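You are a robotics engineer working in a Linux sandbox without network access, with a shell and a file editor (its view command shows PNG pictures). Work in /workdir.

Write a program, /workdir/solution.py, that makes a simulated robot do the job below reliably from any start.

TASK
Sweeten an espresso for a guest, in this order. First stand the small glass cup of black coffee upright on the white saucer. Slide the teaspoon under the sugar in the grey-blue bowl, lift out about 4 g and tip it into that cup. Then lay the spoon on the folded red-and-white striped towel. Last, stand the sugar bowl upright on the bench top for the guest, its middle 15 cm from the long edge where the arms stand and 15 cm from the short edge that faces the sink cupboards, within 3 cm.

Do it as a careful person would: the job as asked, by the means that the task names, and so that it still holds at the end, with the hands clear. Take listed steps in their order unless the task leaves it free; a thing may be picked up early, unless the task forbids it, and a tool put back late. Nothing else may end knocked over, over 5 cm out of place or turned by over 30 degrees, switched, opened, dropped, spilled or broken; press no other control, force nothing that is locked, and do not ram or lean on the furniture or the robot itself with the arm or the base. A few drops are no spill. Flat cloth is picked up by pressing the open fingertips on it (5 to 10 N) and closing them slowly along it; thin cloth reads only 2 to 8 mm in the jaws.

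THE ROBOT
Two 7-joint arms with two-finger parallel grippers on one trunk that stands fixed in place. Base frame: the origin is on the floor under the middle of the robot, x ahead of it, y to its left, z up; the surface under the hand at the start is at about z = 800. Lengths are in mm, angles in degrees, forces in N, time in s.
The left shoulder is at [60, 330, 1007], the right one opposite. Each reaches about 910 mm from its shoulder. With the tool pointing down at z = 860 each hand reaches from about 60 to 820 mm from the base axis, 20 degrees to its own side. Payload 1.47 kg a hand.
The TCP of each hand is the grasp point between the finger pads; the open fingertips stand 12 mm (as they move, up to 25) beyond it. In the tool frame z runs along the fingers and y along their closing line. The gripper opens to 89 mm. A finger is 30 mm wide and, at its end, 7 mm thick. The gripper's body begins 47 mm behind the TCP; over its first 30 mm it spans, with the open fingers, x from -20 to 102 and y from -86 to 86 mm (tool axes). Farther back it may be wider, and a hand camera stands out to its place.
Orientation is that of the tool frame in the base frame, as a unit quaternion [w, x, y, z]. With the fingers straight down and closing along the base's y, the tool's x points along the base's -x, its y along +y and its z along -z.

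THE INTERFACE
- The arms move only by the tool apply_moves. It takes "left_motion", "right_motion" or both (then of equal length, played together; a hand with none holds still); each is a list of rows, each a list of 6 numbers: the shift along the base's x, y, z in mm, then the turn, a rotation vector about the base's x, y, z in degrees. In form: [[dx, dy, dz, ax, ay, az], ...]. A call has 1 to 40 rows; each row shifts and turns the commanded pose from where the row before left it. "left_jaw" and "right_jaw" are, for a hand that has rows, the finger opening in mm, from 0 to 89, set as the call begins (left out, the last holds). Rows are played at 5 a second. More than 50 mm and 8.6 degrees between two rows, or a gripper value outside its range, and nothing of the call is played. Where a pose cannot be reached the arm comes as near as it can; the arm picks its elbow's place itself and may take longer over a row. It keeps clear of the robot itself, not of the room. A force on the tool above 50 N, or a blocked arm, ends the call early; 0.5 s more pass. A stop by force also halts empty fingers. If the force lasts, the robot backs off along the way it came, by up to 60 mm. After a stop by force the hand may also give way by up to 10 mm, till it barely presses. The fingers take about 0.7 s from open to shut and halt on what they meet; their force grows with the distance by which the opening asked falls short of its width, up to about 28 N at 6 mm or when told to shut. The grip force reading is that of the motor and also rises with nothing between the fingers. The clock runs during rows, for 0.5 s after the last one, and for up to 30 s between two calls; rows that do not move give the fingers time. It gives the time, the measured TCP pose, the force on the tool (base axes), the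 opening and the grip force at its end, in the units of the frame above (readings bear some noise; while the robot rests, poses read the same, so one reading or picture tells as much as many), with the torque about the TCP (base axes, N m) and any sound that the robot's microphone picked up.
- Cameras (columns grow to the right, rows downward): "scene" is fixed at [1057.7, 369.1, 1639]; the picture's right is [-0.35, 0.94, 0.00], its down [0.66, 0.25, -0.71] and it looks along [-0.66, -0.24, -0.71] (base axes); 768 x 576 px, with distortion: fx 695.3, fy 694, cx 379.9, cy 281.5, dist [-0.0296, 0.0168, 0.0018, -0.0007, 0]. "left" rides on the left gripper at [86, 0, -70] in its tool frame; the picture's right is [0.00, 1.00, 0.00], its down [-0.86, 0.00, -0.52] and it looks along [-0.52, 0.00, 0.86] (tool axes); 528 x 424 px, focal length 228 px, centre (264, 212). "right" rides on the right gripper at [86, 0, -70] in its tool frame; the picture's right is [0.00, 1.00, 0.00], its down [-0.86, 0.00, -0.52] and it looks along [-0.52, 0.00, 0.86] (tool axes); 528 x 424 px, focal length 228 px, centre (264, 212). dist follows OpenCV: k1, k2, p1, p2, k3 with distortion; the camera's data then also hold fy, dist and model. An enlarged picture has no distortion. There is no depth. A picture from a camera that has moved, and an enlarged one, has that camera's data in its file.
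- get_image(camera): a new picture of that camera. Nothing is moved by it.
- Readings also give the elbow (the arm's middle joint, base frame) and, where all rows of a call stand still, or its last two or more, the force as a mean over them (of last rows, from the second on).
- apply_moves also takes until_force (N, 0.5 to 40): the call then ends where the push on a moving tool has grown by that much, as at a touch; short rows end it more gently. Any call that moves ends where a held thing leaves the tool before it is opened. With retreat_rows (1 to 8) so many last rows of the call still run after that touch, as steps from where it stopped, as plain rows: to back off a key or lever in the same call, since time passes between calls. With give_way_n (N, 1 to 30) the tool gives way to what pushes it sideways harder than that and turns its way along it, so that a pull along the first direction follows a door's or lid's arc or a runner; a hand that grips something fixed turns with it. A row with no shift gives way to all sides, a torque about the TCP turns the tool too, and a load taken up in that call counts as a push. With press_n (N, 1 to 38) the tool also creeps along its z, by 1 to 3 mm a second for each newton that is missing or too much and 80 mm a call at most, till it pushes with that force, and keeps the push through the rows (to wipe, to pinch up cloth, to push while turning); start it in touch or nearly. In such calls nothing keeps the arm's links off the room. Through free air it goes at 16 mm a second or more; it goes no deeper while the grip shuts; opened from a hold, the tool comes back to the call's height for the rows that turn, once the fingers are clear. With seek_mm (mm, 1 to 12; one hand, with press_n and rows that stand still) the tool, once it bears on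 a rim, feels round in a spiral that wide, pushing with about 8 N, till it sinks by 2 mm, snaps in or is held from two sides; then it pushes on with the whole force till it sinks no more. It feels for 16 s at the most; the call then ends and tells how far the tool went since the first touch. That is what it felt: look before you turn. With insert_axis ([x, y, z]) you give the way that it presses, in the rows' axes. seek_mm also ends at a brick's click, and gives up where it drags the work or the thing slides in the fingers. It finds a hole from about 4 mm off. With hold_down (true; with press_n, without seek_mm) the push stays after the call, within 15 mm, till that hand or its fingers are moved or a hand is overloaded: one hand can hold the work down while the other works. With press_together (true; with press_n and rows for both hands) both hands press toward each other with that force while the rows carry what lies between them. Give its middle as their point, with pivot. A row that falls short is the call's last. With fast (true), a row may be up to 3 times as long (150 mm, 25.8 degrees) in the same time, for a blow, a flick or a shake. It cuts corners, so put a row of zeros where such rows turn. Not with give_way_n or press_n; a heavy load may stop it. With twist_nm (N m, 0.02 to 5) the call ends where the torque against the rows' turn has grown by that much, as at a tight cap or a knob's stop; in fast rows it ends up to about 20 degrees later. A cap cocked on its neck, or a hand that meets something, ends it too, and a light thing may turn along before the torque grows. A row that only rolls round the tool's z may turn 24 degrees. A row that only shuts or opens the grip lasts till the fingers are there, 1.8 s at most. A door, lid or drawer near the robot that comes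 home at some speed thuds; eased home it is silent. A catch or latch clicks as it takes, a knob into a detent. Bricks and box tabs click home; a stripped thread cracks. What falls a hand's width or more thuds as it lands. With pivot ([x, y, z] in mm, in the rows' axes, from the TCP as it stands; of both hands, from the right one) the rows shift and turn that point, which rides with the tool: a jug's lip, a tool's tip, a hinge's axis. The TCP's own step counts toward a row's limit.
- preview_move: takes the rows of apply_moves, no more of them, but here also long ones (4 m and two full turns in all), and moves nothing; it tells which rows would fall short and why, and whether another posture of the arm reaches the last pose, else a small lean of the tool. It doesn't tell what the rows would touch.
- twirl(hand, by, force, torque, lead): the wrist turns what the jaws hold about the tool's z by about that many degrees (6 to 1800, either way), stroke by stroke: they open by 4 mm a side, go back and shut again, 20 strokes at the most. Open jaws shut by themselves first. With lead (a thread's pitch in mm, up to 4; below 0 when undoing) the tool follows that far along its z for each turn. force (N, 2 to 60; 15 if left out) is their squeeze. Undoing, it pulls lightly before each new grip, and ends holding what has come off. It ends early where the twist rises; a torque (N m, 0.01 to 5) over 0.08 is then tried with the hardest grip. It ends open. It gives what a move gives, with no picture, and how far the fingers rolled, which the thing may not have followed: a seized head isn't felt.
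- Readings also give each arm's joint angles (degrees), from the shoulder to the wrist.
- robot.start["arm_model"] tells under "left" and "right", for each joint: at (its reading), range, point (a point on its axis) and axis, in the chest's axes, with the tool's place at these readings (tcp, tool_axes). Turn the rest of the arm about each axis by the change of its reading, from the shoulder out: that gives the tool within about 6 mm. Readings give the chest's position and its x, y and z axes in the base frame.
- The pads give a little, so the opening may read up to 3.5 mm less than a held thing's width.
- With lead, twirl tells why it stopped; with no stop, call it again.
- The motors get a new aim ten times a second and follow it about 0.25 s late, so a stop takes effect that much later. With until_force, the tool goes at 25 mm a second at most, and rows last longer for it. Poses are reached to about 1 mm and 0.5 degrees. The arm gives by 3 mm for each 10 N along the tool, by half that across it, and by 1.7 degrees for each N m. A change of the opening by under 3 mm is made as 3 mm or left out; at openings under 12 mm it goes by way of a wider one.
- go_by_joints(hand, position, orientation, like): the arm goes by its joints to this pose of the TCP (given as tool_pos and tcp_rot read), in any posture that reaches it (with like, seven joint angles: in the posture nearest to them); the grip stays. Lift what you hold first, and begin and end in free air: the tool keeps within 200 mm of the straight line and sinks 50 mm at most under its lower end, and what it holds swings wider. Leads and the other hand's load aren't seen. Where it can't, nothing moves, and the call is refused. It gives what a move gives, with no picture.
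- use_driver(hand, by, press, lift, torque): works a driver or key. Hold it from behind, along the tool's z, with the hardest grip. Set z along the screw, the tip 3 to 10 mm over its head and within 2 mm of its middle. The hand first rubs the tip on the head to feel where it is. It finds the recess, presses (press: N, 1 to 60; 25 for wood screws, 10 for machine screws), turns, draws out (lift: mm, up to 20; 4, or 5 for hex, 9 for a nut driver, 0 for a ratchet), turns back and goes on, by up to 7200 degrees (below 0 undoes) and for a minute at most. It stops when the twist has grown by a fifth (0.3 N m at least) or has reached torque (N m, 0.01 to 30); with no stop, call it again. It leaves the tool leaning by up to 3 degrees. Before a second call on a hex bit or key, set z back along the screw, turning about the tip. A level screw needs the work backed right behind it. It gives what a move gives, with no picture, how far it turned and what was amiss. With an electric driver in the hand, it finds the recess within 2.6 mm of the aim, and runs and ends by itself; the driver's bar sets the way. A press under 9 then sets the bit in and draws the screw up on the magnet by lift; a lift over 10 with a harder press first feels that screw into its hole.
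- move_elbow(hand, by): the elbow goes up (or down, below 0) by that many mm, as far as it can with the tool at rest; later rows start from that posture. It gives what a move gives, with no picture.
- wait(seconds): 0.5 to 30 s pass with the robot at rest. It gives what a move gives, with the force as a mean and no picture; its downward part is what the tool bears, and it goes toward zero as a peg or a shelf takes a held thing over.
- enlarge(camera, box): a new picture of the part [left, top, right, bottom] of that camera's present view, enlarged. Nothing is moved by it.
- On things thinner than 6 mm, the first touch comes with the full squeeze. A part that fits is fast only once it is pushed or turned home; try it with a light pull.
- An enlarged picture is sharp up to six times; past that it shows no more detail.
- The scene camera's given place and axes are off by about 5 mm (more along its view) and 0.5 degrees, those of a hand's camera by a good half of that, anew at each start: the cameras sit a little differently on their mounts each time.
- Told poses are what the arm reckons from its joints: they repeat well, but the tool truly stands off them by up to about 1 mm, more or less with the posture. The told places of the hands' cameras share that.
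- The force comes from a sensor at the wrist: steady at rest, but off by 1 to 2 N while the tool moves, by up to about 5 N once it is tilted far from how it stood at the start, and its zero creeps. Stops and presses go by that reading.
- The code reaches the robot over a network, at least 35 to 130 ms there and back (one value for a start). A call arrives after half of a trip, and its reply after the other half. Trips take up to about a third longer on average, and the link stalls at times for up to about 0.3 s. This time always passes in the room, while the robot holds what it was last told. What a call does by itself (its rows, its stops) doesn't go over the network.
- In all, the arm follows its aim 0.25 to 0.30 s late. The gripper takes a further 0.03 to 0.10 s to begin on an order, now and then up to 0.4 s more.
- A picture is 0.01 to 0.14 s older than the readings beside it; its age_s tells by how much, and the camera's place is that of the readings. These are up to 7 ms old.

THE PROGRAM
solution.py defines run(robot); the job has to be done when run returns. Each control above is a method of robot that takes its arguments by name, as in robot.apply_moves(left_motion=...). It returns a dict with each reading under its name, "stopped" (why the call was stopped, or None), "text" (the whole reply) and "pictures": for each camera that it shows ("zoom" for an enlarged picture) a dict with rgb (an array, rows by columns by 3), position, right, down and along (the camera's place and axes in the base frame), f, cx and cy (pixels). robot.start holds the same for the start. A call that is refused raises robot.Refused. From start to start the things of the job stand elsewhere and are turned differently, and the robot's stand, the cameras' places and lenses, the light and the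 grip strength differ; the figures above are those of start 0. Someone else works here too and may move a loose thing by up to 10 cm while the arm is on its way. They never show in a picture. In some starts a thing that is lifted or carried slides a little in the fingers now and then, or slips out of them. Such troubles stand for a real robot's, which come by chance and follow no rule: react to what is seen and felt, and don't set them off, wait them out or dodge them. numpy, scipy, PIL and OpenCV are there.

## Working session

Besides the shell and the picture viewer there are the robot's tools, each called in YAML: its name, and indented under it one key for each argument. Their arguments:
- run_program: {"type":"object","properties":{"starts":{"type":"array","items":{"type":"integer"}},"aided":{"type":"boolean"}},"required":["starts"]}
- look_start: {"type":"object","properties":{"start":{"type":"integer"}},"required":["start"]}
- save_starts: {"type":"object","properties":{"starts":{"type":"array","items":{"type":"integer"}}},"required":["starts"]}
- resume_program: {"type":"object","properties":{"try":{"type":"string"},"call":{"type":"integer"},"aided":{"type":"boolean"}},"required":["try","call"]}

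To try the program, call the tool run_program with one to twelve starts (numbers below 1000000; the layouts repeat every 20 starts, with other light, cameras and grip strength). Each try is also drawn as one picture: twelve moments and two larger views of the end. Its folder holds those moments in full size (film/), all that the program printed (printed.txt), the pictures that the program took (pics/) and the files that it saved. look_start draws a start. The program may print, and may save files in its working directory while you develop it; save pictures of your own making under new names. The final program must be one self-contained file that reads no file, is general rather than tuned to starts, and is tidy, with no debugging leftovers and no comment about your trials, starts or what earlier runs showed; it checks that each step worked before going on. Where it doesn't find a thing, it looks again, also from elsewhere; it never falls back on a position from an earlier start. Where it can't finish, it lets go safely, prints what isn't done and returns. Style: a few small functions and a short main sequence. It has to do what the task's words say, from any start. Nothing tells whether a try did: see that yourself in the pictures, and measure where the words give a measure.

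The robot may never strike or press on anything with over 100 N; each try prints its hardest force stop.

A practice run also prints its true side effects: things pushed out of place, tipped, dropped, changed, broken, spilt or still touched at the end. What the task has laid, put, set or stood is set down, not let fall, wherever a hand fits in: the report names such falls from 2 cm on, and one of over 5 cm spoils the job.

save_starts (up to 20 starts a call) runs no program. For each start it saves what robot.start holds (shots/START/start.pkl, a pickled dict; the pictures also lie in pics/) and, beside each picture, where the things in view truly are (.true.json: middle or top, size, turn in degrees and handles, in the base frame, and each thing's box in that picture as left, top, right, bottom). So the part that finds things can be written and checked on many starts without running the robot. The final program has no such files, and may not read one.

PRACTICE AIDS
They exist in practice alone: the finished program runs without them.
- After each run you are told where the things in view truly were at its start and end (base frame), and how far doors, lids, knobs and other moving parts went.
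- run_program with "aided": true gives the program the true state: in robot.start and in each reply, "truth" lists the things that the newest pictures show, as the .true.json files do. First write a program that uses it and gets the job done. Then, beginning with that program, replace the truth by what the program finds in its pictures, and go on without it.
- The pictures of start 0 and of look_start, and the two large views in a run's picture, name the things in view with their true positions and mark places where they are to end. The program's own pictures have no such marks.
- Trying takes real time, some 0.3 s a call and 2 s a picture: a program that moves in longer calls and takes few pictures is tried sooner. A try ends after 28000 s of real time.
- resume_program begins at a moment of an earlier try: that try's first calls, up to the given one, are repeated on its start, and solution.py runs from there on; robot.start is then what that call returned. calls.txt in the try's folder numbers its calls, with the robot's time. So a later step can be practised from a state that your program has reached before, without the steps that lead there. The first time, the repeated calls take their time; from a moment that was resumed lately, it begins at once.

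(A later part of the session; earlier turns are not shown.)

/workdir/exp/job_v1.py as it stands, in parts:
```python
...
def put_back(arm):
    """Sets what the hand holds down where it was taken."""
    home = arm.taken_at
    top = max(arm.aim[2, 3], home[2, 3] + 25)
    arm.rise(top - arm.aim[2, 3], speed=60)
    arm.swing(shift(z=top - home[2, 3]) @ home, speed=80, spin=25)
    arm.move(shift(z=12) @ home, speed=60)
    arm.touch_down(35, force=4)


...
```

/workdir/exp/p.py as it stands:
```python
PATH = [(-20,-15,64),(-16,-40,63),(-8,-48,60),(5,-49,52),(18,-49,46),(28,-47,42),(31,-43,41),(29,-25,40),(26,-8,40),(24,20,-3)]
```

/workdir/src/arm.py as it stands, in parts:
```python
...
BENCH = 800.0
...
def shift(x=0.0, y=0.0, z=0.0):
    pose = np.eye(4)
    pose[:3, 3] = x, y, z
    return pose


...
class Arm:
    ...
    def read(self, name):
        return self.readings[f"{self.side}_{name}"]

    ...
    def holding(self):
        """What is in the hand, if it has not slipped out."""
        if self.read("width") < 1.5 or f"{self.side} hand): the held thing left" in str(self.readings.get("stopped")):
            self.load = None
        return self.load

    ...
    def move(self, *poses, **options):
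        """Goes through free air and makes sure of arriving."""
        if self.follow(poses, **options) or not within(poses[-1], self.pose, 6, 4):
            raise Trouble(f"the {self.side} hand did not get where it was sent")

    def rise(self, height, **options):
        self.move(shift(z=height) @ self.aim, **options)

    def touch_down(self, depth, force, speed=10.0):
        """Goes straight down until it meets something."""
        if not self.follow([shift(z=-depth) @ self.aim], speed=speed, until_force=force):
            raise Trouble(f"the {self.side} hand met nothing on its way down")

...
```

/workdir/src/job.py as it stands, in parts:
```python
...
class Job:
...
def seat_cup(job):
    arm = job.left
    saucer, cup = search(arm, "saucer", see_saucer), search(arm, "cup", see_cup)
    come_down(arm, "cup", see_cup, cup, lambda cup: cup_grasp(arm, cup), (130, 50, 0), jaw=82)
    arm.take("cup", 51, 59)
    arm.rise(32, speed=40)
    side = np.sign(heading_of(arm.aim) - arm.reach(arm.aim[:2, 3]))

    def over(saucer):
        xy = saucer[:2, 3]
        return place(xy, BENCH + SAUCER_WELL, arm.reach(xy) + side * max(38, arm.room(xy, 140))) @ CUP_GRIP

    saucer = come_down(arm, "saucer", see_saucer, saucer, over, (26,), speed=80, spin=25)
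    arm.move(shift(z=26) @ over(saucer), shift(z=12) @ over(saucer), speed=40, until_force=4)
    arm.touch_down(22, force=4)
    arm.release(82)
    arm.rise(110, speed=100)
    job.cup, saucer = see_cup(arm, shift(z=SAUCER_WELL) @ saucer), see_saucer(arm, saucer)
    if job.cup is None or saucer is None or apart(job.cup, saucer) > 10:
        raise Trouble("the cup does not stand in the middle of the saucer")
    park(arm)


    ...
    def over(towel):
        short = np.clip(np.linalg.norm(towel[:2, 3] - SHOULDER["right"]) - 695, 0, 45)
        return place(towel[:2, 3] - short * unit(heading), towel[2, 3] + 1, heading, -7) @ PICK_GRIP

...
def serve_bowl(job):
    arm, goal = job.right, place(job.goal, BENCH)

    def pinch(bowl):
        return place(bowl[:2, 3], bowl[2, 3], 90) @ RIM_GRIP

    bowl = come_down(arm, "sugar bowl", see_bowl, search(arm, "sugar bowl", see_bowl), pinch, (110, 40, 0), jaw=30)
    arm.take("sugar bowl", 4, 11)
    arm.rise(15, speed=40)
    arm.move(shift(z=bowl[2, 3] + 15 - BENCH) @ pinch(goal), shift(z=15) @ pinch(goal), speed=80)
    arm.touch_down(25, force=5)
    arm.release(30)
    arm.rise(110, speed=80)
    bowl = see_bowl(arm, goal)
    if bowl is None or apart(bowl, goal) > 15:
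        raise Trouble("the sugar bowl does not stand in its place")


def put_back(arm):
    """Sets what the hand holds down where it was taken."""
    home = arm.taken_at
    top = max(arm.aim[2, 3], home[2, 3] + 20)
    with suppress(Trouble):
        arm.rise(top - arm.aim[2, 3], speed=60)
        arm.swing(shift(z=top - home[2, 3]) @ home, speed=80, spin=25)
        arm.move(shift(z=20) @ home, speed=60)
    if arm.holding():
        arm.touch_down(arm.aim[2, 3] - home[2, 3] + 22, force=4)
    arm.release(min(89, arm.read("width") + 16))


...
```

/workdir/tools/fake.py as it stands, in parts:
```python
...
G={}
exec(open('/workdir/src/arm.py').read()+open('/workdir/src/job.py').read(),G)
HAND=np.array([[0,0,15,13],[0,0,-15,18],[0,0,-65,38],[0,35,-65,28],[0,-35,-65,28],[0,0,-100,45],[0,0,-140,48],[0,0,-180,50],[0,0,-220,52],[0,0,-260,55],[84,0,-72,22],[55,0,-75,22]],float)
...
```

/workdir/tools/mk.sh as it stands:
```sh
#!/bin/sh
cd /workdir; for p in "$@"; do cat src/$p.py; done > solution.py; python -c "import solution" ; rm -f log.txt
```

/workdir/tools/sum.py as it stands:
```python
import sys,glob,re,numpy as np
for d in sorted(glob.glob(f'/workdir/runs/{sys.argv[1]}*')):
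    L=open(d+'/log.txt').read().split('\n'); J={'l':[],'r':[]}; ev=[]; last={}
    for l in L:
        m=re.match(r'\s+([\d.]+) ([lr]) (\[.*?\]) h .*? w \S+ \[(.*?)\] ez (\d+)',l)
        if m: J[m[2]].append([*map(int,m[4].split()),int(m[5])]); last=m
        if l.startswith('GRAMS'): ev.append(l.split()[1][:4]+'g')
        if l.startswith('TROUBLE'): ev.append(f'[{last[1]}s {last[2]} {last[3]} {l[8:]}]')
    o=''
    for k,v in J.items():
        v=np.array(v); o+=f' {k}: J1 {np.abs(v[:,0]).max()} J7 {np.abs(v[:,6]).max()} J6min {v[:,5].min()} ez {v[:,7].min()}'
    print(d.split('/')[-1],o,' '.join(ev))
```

run_program:
  starts: [200,201,203,204,205,206,208,209]
  aided: true

```text
start 200: the program ran to its end; ended at 226 s after 125 calls; force stops 0; side effects: none; picture: runs/030_start200/film.png
truly, at the start (base frame, mm): small glass cup middle [564.0, 483.0, 838.0], turned 179.0 degrees; saucer middle [457.0, 331.0, 810.0], turned 73.0 degrees; teaspoon middle [334.0, -188.0, 807.0], turned -165.0 degrees; sugar bowl middle [400.0, -50.0, 883.0], turned -90.0 degrees; folded tea towel middle [604.0, -31.0, 808.0], turned -61.0 degrees; coffee bench front top [420.0, 520.0, 800.0], turned -90.0 degrees; sugar box middle [400.0, -50.0, 827.0], turned -90.0 degrees; cup size dial middle [632.0, 745.0, 1063.0], turned to -50.0 degrees (shut -50.0, open 50.0); steam machine brew button middle [638.0, 747.0, 1031.0], slid to -0.0 (shut 0.0, open 2.0); folding cup shelf middle [601.0, 829.0, 945.0], turned to 92.0 degrees (shut 0.0, open 92.0); steam machine capsule lid middle [677.0, 808.0, 1105.0], turned to -0.0 degrees (shut 0.0, open 100.0); steam wand middle [671.0, 758.0, 940.0], turned to 0.0 degrees (shut 0.0, open 72.0)
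truly, at the end (base frame, mm): small glass cup middle [450.0, 341.0, 844.0], turned 129.0 degrees; saucer middle [457.0, 331.0, 810.0], turned 73.0 degrees; teaspoon middle [609.0, -32.0, 824.0], turned 29.0 degrees; sugar bowl middle [426.0, -280.0, 829.0], turned -91.0 degrees; folded tea towel middle [604.0, -31.0, 808.0], turned -61.0 degrees; coffee bench front top [420.0, 520.0, 800.0], turned -90.0 degrees; sugar box middle [400.0, -50.0, 827.0], turned -90.0 degrees; decaf coffee capsule middle [774.0, -116.0, 818.0], turned 55.0 degrees; steel waste bowl middle [820.0, -320.0, 835.0], turned -90.0 degrees; cup size dial middle [632.0, 745.0, 1063.0], turned to -50.0 degrees (shut -50.0, open 50.0); vanilla coffee capsule middle [822.0, -169.0, 818.0], turned 105.0 degrees; double-wall glass mug middle [807.0, 463.0, 852.0], turned -6.0 degrees; steam machine brew button middle [638.0, 747.0, 1031.0], slid to -0.0 (shut 0.0, open 2.0); used vanilla coffee capsule middle [617.0, 687.0, 814.0], turned -86.0 degrees; decaf coffee capsule middle [823.0, -118.0, 818.0], turned -180.0 degrees; wooden capsule tray middle [825.0, -95.0, 809.0], turned -93.0 degrees
truly, parts that move: cup size dial turns from -50 (shut) to 50 (open) degrees: -50 at the start, -50 to -50 on the way, -50 at the end; steam machine brew button slides from 0 (shut) to 2 (open) mm: -0 at the start, -0 to -0 on the way, -0 at the end; folding cup shelf turns from 0 (shut) to 92 (open) degrees: 92 at the start, 92 to 92 on the way, 92 at the end; steam machine capsule lid turns from 0 (shut) to 100 (open) degrees: -0 at the start, -0 to -0 on the way, -0 at the end; steam wand turns from 0 (shut) to 72 (open) degrees: 0 at the start, 0 to 0 on the way, 0 at the end; froth dial turns from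 -60 (shut) to 60 (open) degrees: 60 at the start, 60 to 60 on the way, 60 at the end; latte machine capsule lid turns from 0 (shut) to 85 (open) degrees: -0 at the start, -0 to -0 on the way, -0 at the end; frother button slides from 0 (shut) to 2 (open) mm: -0 at the start, -0 to -0 on the way, -0 at the end
The job is done.

start 201: the program ran to its end; ended at 226 s after 127 calls; force stops 0; side effects: none; picture: runs/030_start201/film.png
truly, at the start (base frame, mm): small glass cup middle [655.0, 415.0, 838.0], turned 42.0 degrees; saucer middle [492.0, 102.0, 810.0], turned -170.0 degrees; teaspoon middle [419.0, -369.0, 807.0], turned 37.0 degrees; sugar bowl middle [450.0, -100.0, 883.0], turned -90.0 degrees; folded tea towel middle [653.0, -144.0, 808.0], turned 61.0 degrees; coffee bench front top [470.0, 470.0, 800.0], turned -90.0 degrees; sugar box middle [450.0, -100.0, 827.0], turned -90.0 degrees
truly, at the end (base frame, mm): small glass cup middle [505.0, 105.0, 844.0], turned 22.0 degrees; saucer middle [492.0, 102.0, 810.0], turned -170.0 degrees; teaspoon middle [657.0, -144.0, 824.0], turned 18.0 degrees; sugar bowl middle [482.0, -327.0, 829.0], turned -92.0 degrees; folded tea towel middle [653.0, -144.0, 808.0], turned 61.0 degrees; coffee bench front top [470.0, 470.0, 800.0], turned -90.0 degrees; sugar box middle [450.0, -100.0, 827.0], turned -90.0 degrees; decaf coffee capsule middle [824.0, -166.0, 818.0], turned 55.0 degrees; steel waste bowl middle [870.0, -370.0, 835.0], turned -90.0 degrees; used dark coffee capsule middle [867.0, -351.0, 817.0], turned -90.0 degrees; cup size dial middle [682.0, 695.0, 1063.0], turned to -50.0 degrees (shut -50.0, open 50.0); used mild coffee capsule middle [874.0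, -390.0, 817.0], turned -20.0 degrees; steam machine brew button middle [688.0, 697.0, 1031.0], slid to -0.0 (shut 0.0, open 2.0); vanilla coffee capsule middle [872.0, -219.0, 818.0], turned 105.0 degrees; used vanilla coffee capsule middle [667.0, 637.0, 814.0], turned -86.0 degrees; decaf coffee capsule middle [873.0, -168.0, 818.0], turned -180.0 degrees
truly, parts that move: froth dial turns from -60 (shut) to 60 (open) degrees: 60 at the start, 60 to 60 on the way, 60 at the end; cup size dial turns from -50 (shut) to 50 (open) degrees: -50 at the start, -50 to -50 on the way, -50 at the end; steam machine brew button slides from 0 (shut) to 2 (open) mm: -0 at the start, -0 to -0 on the way, -0 at the end; latte machine capsule lid turns from 0 (shut) to 85 (open) degrees: -0 at the start, -0 to -0 on the way, -0 at the end; steam wand turns from 0 (shut) to 72 (open) degrees: 0 at the start, 0 to 0 on the way, 0 at the end; folding cup shelf turns from 0 (shut) to 92 (open) degrees: 92 at the start, 92 to 92 on the way, 92 at the end
The job is done.

start 203: the program ran to its end; ended at 275 s after 147 calls; force stops 0; side effects: none; picture: runs/030_start203/film.png
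truly, at the start (base frame, mm): small glass cup middle [757.0, 427.0, 838.0], turned 67.0 degrees; saucer middle [519.0, 310.0, 810.0], turned 59.0 degrees; teaspoon middle [577.0, -353.0, 807.0], turned 29.0 degrees; sugar bowl middle [500.0, -100.0, 883.0], turned -90.0 degrees; folded tea towel middle [718.0, -115.0, 808.0], turned 28.0 degrees; coffee bench front top [520.0, 470.0, 800.0], turned -90.0 degrees; sugar box middle [500.0, -100.0, 827.0], turned -90.0 degrees
truly, at the end (base frame, mm): small glass cup middle [526.0, 321.0, 844.0], turned 64.0 degrees; saucer middle [519.0, 310.0, 810.0], turned 59.0 degrees; teaspoon middle [720.0, -117.0, 824.0], turned 18.0 degrees; sugar bowl middle [534.0, -330.0, 829.0], turned -89.0 degrees; folded tea towel middle [718.0, -115.0, 808.0], turned 28.0 degrees; coffee bench front top [520.0, 470.0, 800.0], turned -90.0 degrees; sugar box middle [500.0, -100.0, 827.0], turned -90.0 degrees; decaf coffee capsule middle [874.0, -166.0, 818.0], turned 55.0 degrees; steel waste bowl middle [920.0, -370.0, 835.0], turned -90.0 degrees; used dark coffee capsule middle [917.0, -351.0, 817.0], turned -90.0 degrees; used mild coffee capsule middle [924.0, -390.0, 817.0], turned -20.0 degrees; vanilla coffee capsule middle [922.0, -219.0, 818.0], turned 105.0 degrees; decaf coffee capsule middle [923.0, -168.0, 818.0], turned -180.0 degrees; wooden capsule tray middle [925.0, -145.0, 809.0], turned -93.0 degrees; dark coffee capsule middle [883.0, -71.0, 818.0], turned -38.0 degrees; used vanilla coffee capsule middle [717.0, 637.0, 814.0], turned -86.0 degrees
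truly, parts that move: milk spout turns from 0 (shut) to 75 (open) degrees: 0 at the start, 0 to 0 on the way, 0 at the end; froth dial turns from -60 (shut) to 60 (open) degrees: 60 at the start, 60 to 60 on the way, 60 at the end; latte machine capsule lid turns from 0 (shut) to 85 (open) degrees: -0 at the start, -0 to -0 on the way, -0 at the end
The job is done.

start 204: the program ran to its end; ended at 225 s after 124 calls; force stops 0; side effects: none; picture: runs/030_start204/film.png
truly, at the start (base frame, mm): small glass cup middle [615.0, 347.0, 838.0], turned 23.0 degrees; saucer middle [408.0, 219.0, 810.0], turned -77.0 degrees; teaspoon middle [435.0, -428.0, 807.0], turned 114.0 degrees; sugar bowl middle [450.0, -100.0, 883.0], turned -90.0 degrees; folded tea towel middle [673.0, 42.0, 808.0], turned 29.0 degrees; coffee bench front top [470.0, 470.0, 800.0], turned -90.0 degrees; sugar box middle [450.0, -100.0, 827.0], turned -90.0 degrees
truly, at the end (base frame, mm): small glass cup middle [417.0, 228.0, 844.0], turned 50.0 degrees; saucer middle [408.0, 219.0, 810.0], turned -77.0 degrees; teaspoon middle [651.0, 31.0, 823.0], turned 31.0 degrees; sugar bowl middle [482.0, -327.0, 829.0], turned -91.0 degrees; folded tea towel middle [673.0, 43.0, 808.0], turned 29.0 degrees; coffee bench front top [470.0, 470.0, 800.0], turned -90.0 degrees; sugar box middle [450.0, -100.0, 827.0], turned -90.0 degrees; decaf coffee capsule middle [824.0, -166.0, 818.0], turned 55.0 degrees; steel waste bowl middle [870.0, -370.0, 835.0], turned -90.0 degrees; used dark coffee capsule middle [867.0, -351.0, 817.0], turned -90.0 degrees; used mild coffee capsule middle [874.0, -390.0, 817.0], turned -20.0 degrees; vanilla coffee capsule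 middle [872.0, -219.0, 818.0], turned 105.0 degrees; used vanilla coffee capsule middle [667.0, 637.0, 814.0], turned -86.0 degrees; decaf coffee capsule middle [873.0, -168.0, 818.0], turned -180.0 degrees; wooden capsule tray middle [875.0, -145.0, 809.0], turned -93.0 degrees; dark coffee capsule middle [833.0, -71.0, 818.0], turned -38.0 degrees
truly, parts that move: froth dial turns from -60 (shut) to 60 (open) degrees: 60 at the start, 60 to 60 on the way, 60 at the end; latte machine capsule lid turns from 0 (shut) to 85 (open) degrees: -0 at the start, -0 to -0 on the way, -0 at the end
The job is done.

start 205: the program ran to its end; ended at 276 s after 154 calls; force stops 0; side effects: none; picture: runs/030_start205/film.png
truly, at the start (base frame, mm): small glass cup middle [638.0, 425.0, 838.0], turned -84.0 degrees; saucer middle [526.0, 150.0, 810.0], turned 82.0 degrees; teaspoon middle [442.0, -181.0, 807.0], turned -164.0 degrees; sugar bowl middle [450.0, -50.0, 883.0], turned -90.0 degrees; folded tea towel middle [660.0, -259.0, 808.0], turned 24.0 degrees; coffee bench front top [470.0, 520.0, 800.0], turned -90.0 degrees; sugar box middle [450.0, -50.0, 827.0], turned -90.0 degrees
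truly, at the end (base frame, mm): small glass cup middle [519.0, 140.0, 844.0], turned -134.0 degrees; saucer middle [526.0, 150.0, 810.0], turned 82.0 degrees; teaspoon middle [659.0, -258.0, 824.0], turned 7.0 degrees; sugar bowl middle [482.0, -278.0, 829.0], turned -90.0 degrees; folded tea towel middle [660.0, -259.0, 808.0], turned 24.0 degrees; coffee bench front top [470.0, 520.0, 800.0], turned -90.0 degrees; sugar box middle [450.0, -50.0, 827.0], turned -90.0 degrees; decaf coffee capsule middle [824.0, -116.0, 818.0], turned 55.0 degrees; steel waste bowl middle [870.0, -320.0, 835.0], turned -90.0 degrees; used dark coffee capsule middle [867.0, -301.0, 817.0], turned -90.0 degrees; used mild coffee capsule middle [874.0, -340.0, 817.0], turned -20.0 degrees; vanilla coffee capsule middle [872.0, -169.0, 818.0], turned 105.0 degrees; decaf coffee capsule middle [873.0, -118.0, 818.0], turned -180.0 degrees; wooden capsule tray middle [875.0, -95.0, 809.0], turned -93.0 degrees; dark coffee capsule middle [833.0, -21.0, 818.0], turned -38.0 degrees; vanilla coffee capsule middle [918.0, -169.0, 818.0], turned -101.0 degrees
truly, parts that move: milk spout turns from 0 (shut) to 75 (open) degrees: 0 at the start, 0 to 0 on the way, 0 at the end; froth dial turns from -60 (shut) to 60 (open) degrees: 60 at the start, 60 to 60 on the way, 60 at the end; latte machine capsule lid turns from 0 (shut) to 85 (open) degrees: -0 at the start, -0 to -0 on the way, -0 at the end; espresso button slides from 0 (shut) to 2 (open) mm: -0 at the start, -0 to -0 on the way, -0 at the end; long coffee button slides from 0 (shut) to 2 (open) mm: -0 at the start, -0 to -0 on the way, -0 at the end
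The job is done.

start 206: the program ran to its end; ended at 324 s after 180 calls; force stops 0; side effects: none; picture: runs/030_start206/film.png
truly, at the start (base frame, mm): small glass cup middle [674.0, 202.0, 838.0], turned -161.0 degrees; saucer middle [504.0, 395.0, 810.0], turned -171.0 degrees; teaspoon middle [445.0, -350.0, 807.0], turned -55.0 degrees; sugar bowl middle [450.0, -50.0, 883.0], turned -90.0 degrees; folded tea towel middle [665.0, -143.0, 808.0], turned 9.0 degrees; coffee bench front top [470.0, 520.0, 800.0], turned -90.0 degrees; cup size dial middle [682.0, 745.0, 1063.0], turned to -50.0 degrees (shut -50.0, open 50.0); sugar box middle [450.0, -50.0, 827.0], turned -90.0 degrees; steam wand middle [721.0, 757.0, 940.0], turned to 0.0 degrees (shut 0.0, open 72.0); used vanilla coffee capsule middle [667.0, 687.0, 814.0], turned -86.0 degrees; steam machine drip tray middle [692.0, 783.0, 828.0], turned -55.0 degrees; double-wall glass mug middle [802.0, 684.0, 852.0], turned 56.0 degrees; steam espresso machine middle [814.0, 868.0, 956.0], turned -55.0 degrees
truly, at the end (base frame, mm): small glass cup middle [497.0, 386.0, 844.0], turned -125.0 degrees; saucer middle [504.0, 395.0, 810.0], turned -171.0 degrees; teaspoon middle [667.0, -152.0, 824.0], turned 3.0 degrees; sugar bowl middle [483.0, -277.0, 829.0], turned -92.0 degrees; folded tea towel middle [665.0, -143.0, 808.0], turned 9.0 degrees; coffee bench front top [470.0, 520.0, 800.0], turned -90.0 degrees; sugar box middle [450.0, -50.0, 827.0], turned -90.0 degrees; decaf coffee capsule middle [824.0, -116.0, 818.0], turned 55.0 degrees; steel waste bowl middle [870.0, -320.0, 835.0], turned -90.0 degrees; used dark coffee capsule middle [867.0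, -301.0, 817.0], turned -90.0 degrees; used mild coffee capsule middle [874.0, -340.0, 817.0], turned -20.0 degrees; vanilla coffee capsule middle [872.0, -169.0, 818.0], turned 105.0 degrees; decaf coffee capsule middle [873.0, -118.0, 818.0], turned -180.0 degrees; cup size dial middle [682.0, 745.0, 1063.0], turned to -50.0 degrees (shut -50.0, open 50.0); wooden capsule tray middle [875.0, -95.0, 809.0], turned -93.0 degrees; dark coffee capsule middle [833.0, -21.0, 818.0], turned -38.0 degrees
truly, parts that move: cup size dial turns from -50 (shut) to 50 (open) degrees: -50 at the start, -50 to -50 on the way, -50 at the end; steam wand turns from 0 (shut) to 72 (open) degrees: 0 at the start, 0 to 0 on the way, 0 at the end; froth dial turns from -60 (shut) to 60 (open) degrees: 60 at the start, 60 to 60 on the way, 60 at the end; latte machine capsule lid turns from 0 (shut) to 85 (open) degrees: -0 at the start, -0 to -0 on the way, -0 at the end; espresso button slides from 0 (shut) to 2 (open) mm: -0 at the start, -0 to -0 on the way, -0 at the end; long coffee button slides from 0 (shut) to 2 (open) mm: -0 at the start, -0 to -0 on the way, -0 at the end; latte button slides from 0 (shut) to 2 (open) mm: -0 at the start, -0 to -0 on the way, -0 at the end
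The spoon slipped out of the right hand.
The spoon slipped out of the right hand.
The job is done.

start 208: the program ran to its end; ended at 294 s after 163 calls; force stops 0; side effects: none; picture: runs/030_start208/film.png
truly, at the start (base frame, mm): small glass cup middle [676.0, 284.0, 838.0], turned 164.0 degrees; saucer middle [455.0, 337.0, 810.0], turned 49.0 degrees; teaspoon middle [584.0, -365.0, 807.0], turned 42.0 degrees; sugar bowl middle [450.0, -50.0, 883.0], turned -90.0 degrees; folded tea towel middle [646.0, -136.0, 808.0], turned 149.0 degrees; coffee bench front top [470.0, 520.0, 800.0], turned -90.0 degrees; sugar box middle [450.0, -50.0, 827.0], turned -90.0 degrees; used vanilla coffee capsule middle [667.0, 687.0, 814.0], turned -86.0 degrees; steam wand middle [721.0, 757.0, 940.0], turned to 0.0 degrees (shut 0.0, open 72.0); steam machine drip tray middle [692.0, 783.0, 828.0], turned -55.0 degrees
truly, at the end (base frame, mm): small glass cup middle [447.0, 345.0, 844.0], turned 133.0 degrees; saucer middle [455.0, 337.0, 810.0], turned 49.0 degrees; teaspoon middle [649.0, -132.0, 824.0], turned 18.0 degrees; sugar bowl middle [486.0, -276.0, 829.0], turned -90.0 degrees; folded tea towel middle [646.0, -137.0, 808.0], turned 149.0 degrees; coffee bench front top [470.0, 520.0, 800.0], turned -90.0 degrees; sugar box middle [450.0, -50.0, 827.0], turned -90.0 degrees; decaf coffee capsule middle [824.0, -116.0, 818.0], turned 55.0 degrees; steel waste bowl middle [870.0, -320.0, 835.0], turned -90.0 degrees; used mild coffee capsule middle [874.0, -340.0, 817.0], turned -20.0 degrees; vanilla coffee capsule middle [872.0, -169.0, 818.0], turned 105.0 degrees; wooden capsule tray middle [875.0, -95.0, 809.0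], turned -93.0 degrees; dark coffee capsule middle [833.0, -21.0, 818.0], turned -38.0 degrees; vanilla coffee capsule middle [918.0, -169.0, 818.0], turned -101.0 degrees; mild coffee capsule middle [877.0, -69.0, 818.0], turned 104.0 degrees; used vanilla coffee capsule middle [667.0, 687.0, 814.0], turned -86.0 degrees
truly, parts that move: steam wand turns from 0 (shut) to 72 (open) degrees: 0 at the start, 0 to 0 on the way, 0 at the end; milk spout turns from 0 (shut) to 75 (open) degrees: 0 at the start, 0 to 0 on the way, 0 at the end; froth dial turns from -60 (shut) to 60 (open) degrees: 60 at the start, 60 to 60 on the way, 60 at the end; latte machine capsule lid turns from 0 (shut) to 85 (open) degrees: -0 at the start, -0 to -0 on the way, -0 at the end
The spoon slipped out of the right hand.
The job is done.

start 209: the program ran to its end; ended at 394 s after 213 calls; force stops 0; side effects: none; picture: runs/030_start209/film.png
truly, at the start (base frame, mm): small glass cup middle [717.0, 223.0, 838.0], turned -173.0 degrees; saucer middle [384.0, 318.0, 810.0], turned -17.0 degrees; teaspoon middle [407.0, -302.0, 807.0], turned 172.0 degrees; sugar bowl middle [400.0, -50.0, 883.0], turned -90.0 degrees; folded tea towel middle [619.0, -71.0, 808.0], turned -84.0 degrees; coffee bench front top [420.0, 520.0, 800.0], turned -90.0 degrees; sugar box middle [400.0, -50.0, 827.0], turned -90.0 degrees; steam machine brew button middle [638.0, 747.0, 1031.0], slid to -0.0 (shut 0.0, open 2.0); folding cup shelf middle [601.0, 828.0, 945.0], turned to 92.0 degrees (shut 0.0, open 92.0); steam wand middle [671.0, 757.0, 940.0], turned to 0.0 degrees (shut 0.0, open 72.0); used vanilla coffee capsule middle [617.0, 687.0, 814.0],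 turned -86.0 degrees; decaf coffee capsule middle [774.0, -116.0, 818.0], turned 55.0 degrees; steam machine drip tray middle [642.0, 783.0, 828.0], turned -55.0 degrees
truly, at the end (base frame, mm): small glass cup middle [383.0, 307.0, 844.0], turned -98.0 degrees; saucer middle [384.0, 318.0, 810.0], turned -17.0 degrees; teaspoon middle [622.0, -73.0, 824.0], turned 21.0 degrees; sugar bowl middle [427.0, -280.0, 829.0], turned -90.0 degrees; folded tea towel middle [619.0, -71.0, 808.0], turned -84.0 degrees; coffee bench front top [420.0, 520.0, 800.0], turned -90.0 degrees; sugar box middle [400.0, -50.0, 827.0], turned -90.0 degrees; decaf coffee capsule middle [774.0, -116.0, 818.0], turned 55.0 degrees; steel waste bowl middle [820.0, -320.0, 835.0], turned -90.0 degrees; used dark coffee capsule middle [817.0, -301.0, 817.0], turned -90.0 degrees; used mild coffee capsule middle [824.0, -340.0, 817.0], turned -20.0 degrees; vanilla coffee capsule middle [822.0, -169.0, 818.0], turned 105.0 degrees; double-wall glass mug middle [807.0, 463.0, 852.0], turned -6.0 degrees; used vanilla coffee capsule middle [617.0, 687.0, 814.0], turned -86.0 degrees; milk spout middle [832.0, 232.0, 979.0], turned to 0.0 degrees (shut 0.0, open 75.0); decaf coffee capsule middle [823.0, -118.0, 818.0], turned -180.0 degrees
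truly, parts that move: steam machine brew button slides from 0 (shut) to 2 (open) mm: -0 at the start, -0 to -0 on the way, -0 at the end; folding cup shelf turns from 0 (shut) to 92 (open) degrees: 92 at the start, 92 to 92 on the way, 92 at the end; steam wand turns from 0 (shut) to 72 (open) degrees: 0 at the start, 0 to 0 on the way, 0 at the end; milk spout turns from 0 (shut) to 75 (open) degrees: 0 at the start, 0 to 0 on the way, 0 at the end; froth dial turns from -60 (shut) to 60 (open) degrees: 60 at the start, 60 to 60 on the way, 60 at the end; latte machine capsule lid turns from 0 (shut) to 85 (open) degrees: -0 at the start, -0 to -0 on the way, -0 at the end; frother button slides from 0 (shut) to 2 (open) mm: -0 at the start, -0 to -0 on the way, -0 at the end
The left hand met nothing on its way down.
The spoon slipped out of the left hand.
The spoon slipped out of the right hand.
The job is done.
```

```bash
cd /workdir; python tools/sum.py 030; grep -v "fit\|   rec" runs/030_start209/log.txt | grep -B7 -A8 "TROUBLE the left hand met" | cut -c1-150;  grep -v "fit\|   rec" runs/030_start209/log.txt | grep -B4 "TROUBLE the spoon" | cut -c1-150; grep -H "^bottom" runs/030*/log.txt | cut -c6-40 | tr '\n' ' '
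```

```text
030_start200  l: J1 161 J7 138 J6min 3 ez 1225 r: J1 62 J7 157 J6min 36 ez 1222 4.28g
030_start201  l: J1 110 J7 146 J6min 8 ez 1181 r: J1 64 J7 147 J6min 37 ez 1225 3.85g
030_start203  l: J1 137 J7 131 J6min 7 ez 1154 r: J1 53 J7 151 J6min 37 ez 1169 4.79g 4.26g
030_start204  l: J1 110 J7 140 J6min 13 ez 1180 r: J1 86 J7 147 J6min 37 ez 1170 4.08g
030_start205  l: J1 120 J7 126 J6min 25 ez 1194 r: J1 124 J7 165 J6min 33 ez 1203 3.07g 3.53g
030_start206  l: J1 140 J7 151 J6min 6 ez 1162 r: J1 62 J7 142 J6min 36 ez 1220 [83.9s r [ 482. -277.  847.] the spoon slipped out of the right hand] 4.27g [242.4s r [ 500. -277.  862.] the spoon slipped out of the right hand]
030_start208  l: J1 119 J7 144 J6min 12 ez 1205 r: J1 128 J7 142 J6min 37 ez 1228 [77.4s r [ 574. -353.  848.] the spoon slipped out of the right hand] 3.11g 3.69g
030_start209  l: J1 117 J7 140 J6min 3 ez 1097 r: J1 50 J7 160 J6min 36 ez 1221 [41.1s l [382. 317. 854.] the left hand met nothing on its way down] 4.92g 4.32g [260.5s l [ 402. -231.  882.] the spoon slipped out of the left hand] [314.5s r [ 446. -282.  864.] the spoon slipped out of the right hand]
SEE cup [728.5 225.8 800. ] 0 err [-1.4  1.2]
   29.8 l [725. 226. 859.] h 13 F [0.0, -0.2, 0.2] w 55.6 [ 28  32 -21 107 -20  11  45] ez 1229 
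   31.2 l [725. 226. 890.] h 13 F [-0.2, -0.1, -0.7] w 55.6 [ 28  29 -20 107 -19  15  43] ez 1241 
   36.7 l [381. 318. 891.] h 83 F [0.1, 0.8, -1.3] w 54.0 [ 64 -20 -39 148 -48  71 138] ez 1296 
SEE saucer [382.4 319.3 800. ] 0 err [-1.6  1.3]
   38.3 l [382. 317. 876.] h 83 F [0.0, 0.4, -1.1] w 54.0 [ 64 -17 -40 149 -48  68 138] ez 1299 
   41.1 l [382. 317. 854.] h 83 F [0.1, 0.5, -0.8] w 54.0 [ 64 -13 -41 150 -49  63 140] ez 1301 
TROUBLE the left hand met nothing on its way down
   42.1 r [ 514. -290. 1081.] h 0 F [-0.1, 0.2, 0.0] w 88.8 [ 45  -6 -38 103  -3  82   8] ez 1303 
   44.1 r [ 464. -423. 1049.] h 32 F [-0.5, -0.1, 0.0] w 88.8 [ 43 -48 -52 136 -23  55 -29] ez 1227 
BY JOINTS from [ 43 -48 -52 136 -23  55 -29]
   46.3 r [ 464. -423. 1048.] h 33 F [-0.4, 0.0, 0.1] w 88.8 [ 13 -30 -30 136   8  52 -53] ez 1283 
   47.4 l [381. 317. 879.] h 83 F [-0.1, 0.8, -1.4] w 54.0 [ 66 -18 -42 149 -49  69 139] ez 1298 
   52.8 l [725. 225. 878.] h 14 F [-0.3, 0.2, -1.4] w 54.0 [ 28  30 -20 107 -22  14  47] ez 1236 
   53.6 l [725. 226. 877.] h 13 F [-0.1, 0.4, -1.6] w 54.0 [ 27  30 -19 107 -22  13  46] ez 1236 
   58.2 l [725. 226. 843.] h 13 F [0.2, 0.0, 0.1] w 53.5 [ 28  34 -21 107 -22   9  48] ez 1222 stopped in row 20 (left hand): the force on the tool ch
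   253.0 l [ 331.  425. 1003.] h -63 F [-0.6, 0.0, 0.4] w 8.8 [   3  -32  -58  146   34   82 -118] ez 1270 
BY JOINTS from [   3  -32  -58  146   34   82 -118]
   257.5 l [ 402. -231. 1051.] h -66 F [-0.6, -0.3, 0.2] w 8.8 [115  20 -63 106  47  28 -40] ez 1274 
   260.5 l [ 402. -231.  882.] h -66 F [-0.4, 0.0, 0.8] w 0.0 [ 97  32 -38 109  85  15 -75] ez 1232 stopped in row 11 (left hand): the held thing left
TROUBLE the spoon slipped out of the left hand
--
   310.3 r [ 421. -260.  826.] h -68 F [0.0, 0.3, -0.3] w 6.8 [-14  -5  26 149   4  36  75] ez 1303 
   311.4 r [ 421. -260.  848.] h -68 F [0.0, -0.1, -0.4] w 6.8 [-14  -9  25 148   6  41  74] ez 1304 
   312.2 r [ 425. -281.  848.] h -71 F [0.0, 0.2, -0.7] w 6.8 [-16  -9  24 147   5  41  74] ez 1304 
   314.5 r [ 446. -282.  864.] h 2 F [-0.3, 0.2, -0.3] w 0.0 [ -8 -10  16 148   3  37   3] ez 1304 stopped in row 10 (right hand): the held thing left
TROUBLE the spoon slipped out of the right hand
030_start200/log.txt:bottom -47.532 030_start201/log.txt:bottom -48.349 030_start203/log.txt:bottom -47.648 030_start203/log.txt:bottom -50.061 030_start204/log.txt:bottom -45.573 030_start205/log.txt:bottom -49.069 030_start205/log.txt:bottom -52.257 030_start206/log.txt:bottom -48.669 030_start208/log.txt:bottom -49.146 030_start208/log.txt:bottom -50.361 030_start209/log.txt:bottom -49.574 030_start209/log.txt:bottom -51.769 
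```

```bash
cd /workdir; python - <<'EOF'
s=open('src/job.py').read()
s=s.replace("arm.rise(32, speed=40)","arm.rise(44, speed=40)")
s=s.replace("over, (26,), speed=80, spin=25)","over, (38,), speed=80, spin=25)")
s=s.replace('''    arm.move(shift(z=26) @ over(saucer), shift(z=12) @ over(saucer), speed=40, until_force=4)
    arm.touch_down(22, force=4)
''','''    arm.move(shift(z=38) @ over(saucer), speed=40)
    arm.touch_down(62, force=4)
''')
s=s.replace('''    arm.rise(15, speed=40)
    arm.move(shift(z=bowl[2, 3] + 15 - BENCH) @ pinch(goal), shift(z=15) @ pinch(goal), speed=80)
    arm.touch_down(25, force=5)
''','''    arm.rise(25, speed=40)
    arm.move(shift(z=bowl[2, 3] + 25 - BENCH) @ pinch(goal), shift(z=25) @ pinch(goal), speed=80)
    arm.touch_down(45, force=5)
''')
s=s.replace('''        arm.move(shift(z=20) @ home, speed=60)
    if arm.holding():
        arm.touch_down(arm.aim[2, 3] - home[2, 3] + 22, force=4)''','''        arm.move(shift(z=25) @ home, speed=60)
    if arm.holding():
        arm.touch_down(arm.aim[2, 3] - home[2, 3] + 25, force=4)''').replace("home[2, 3] + 20)","home[2, 3] + 25)")
open('src/job.py','w').write(s)
EOF
tools/mk.sh arm fit see debug job
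```

```text
(no output)
```

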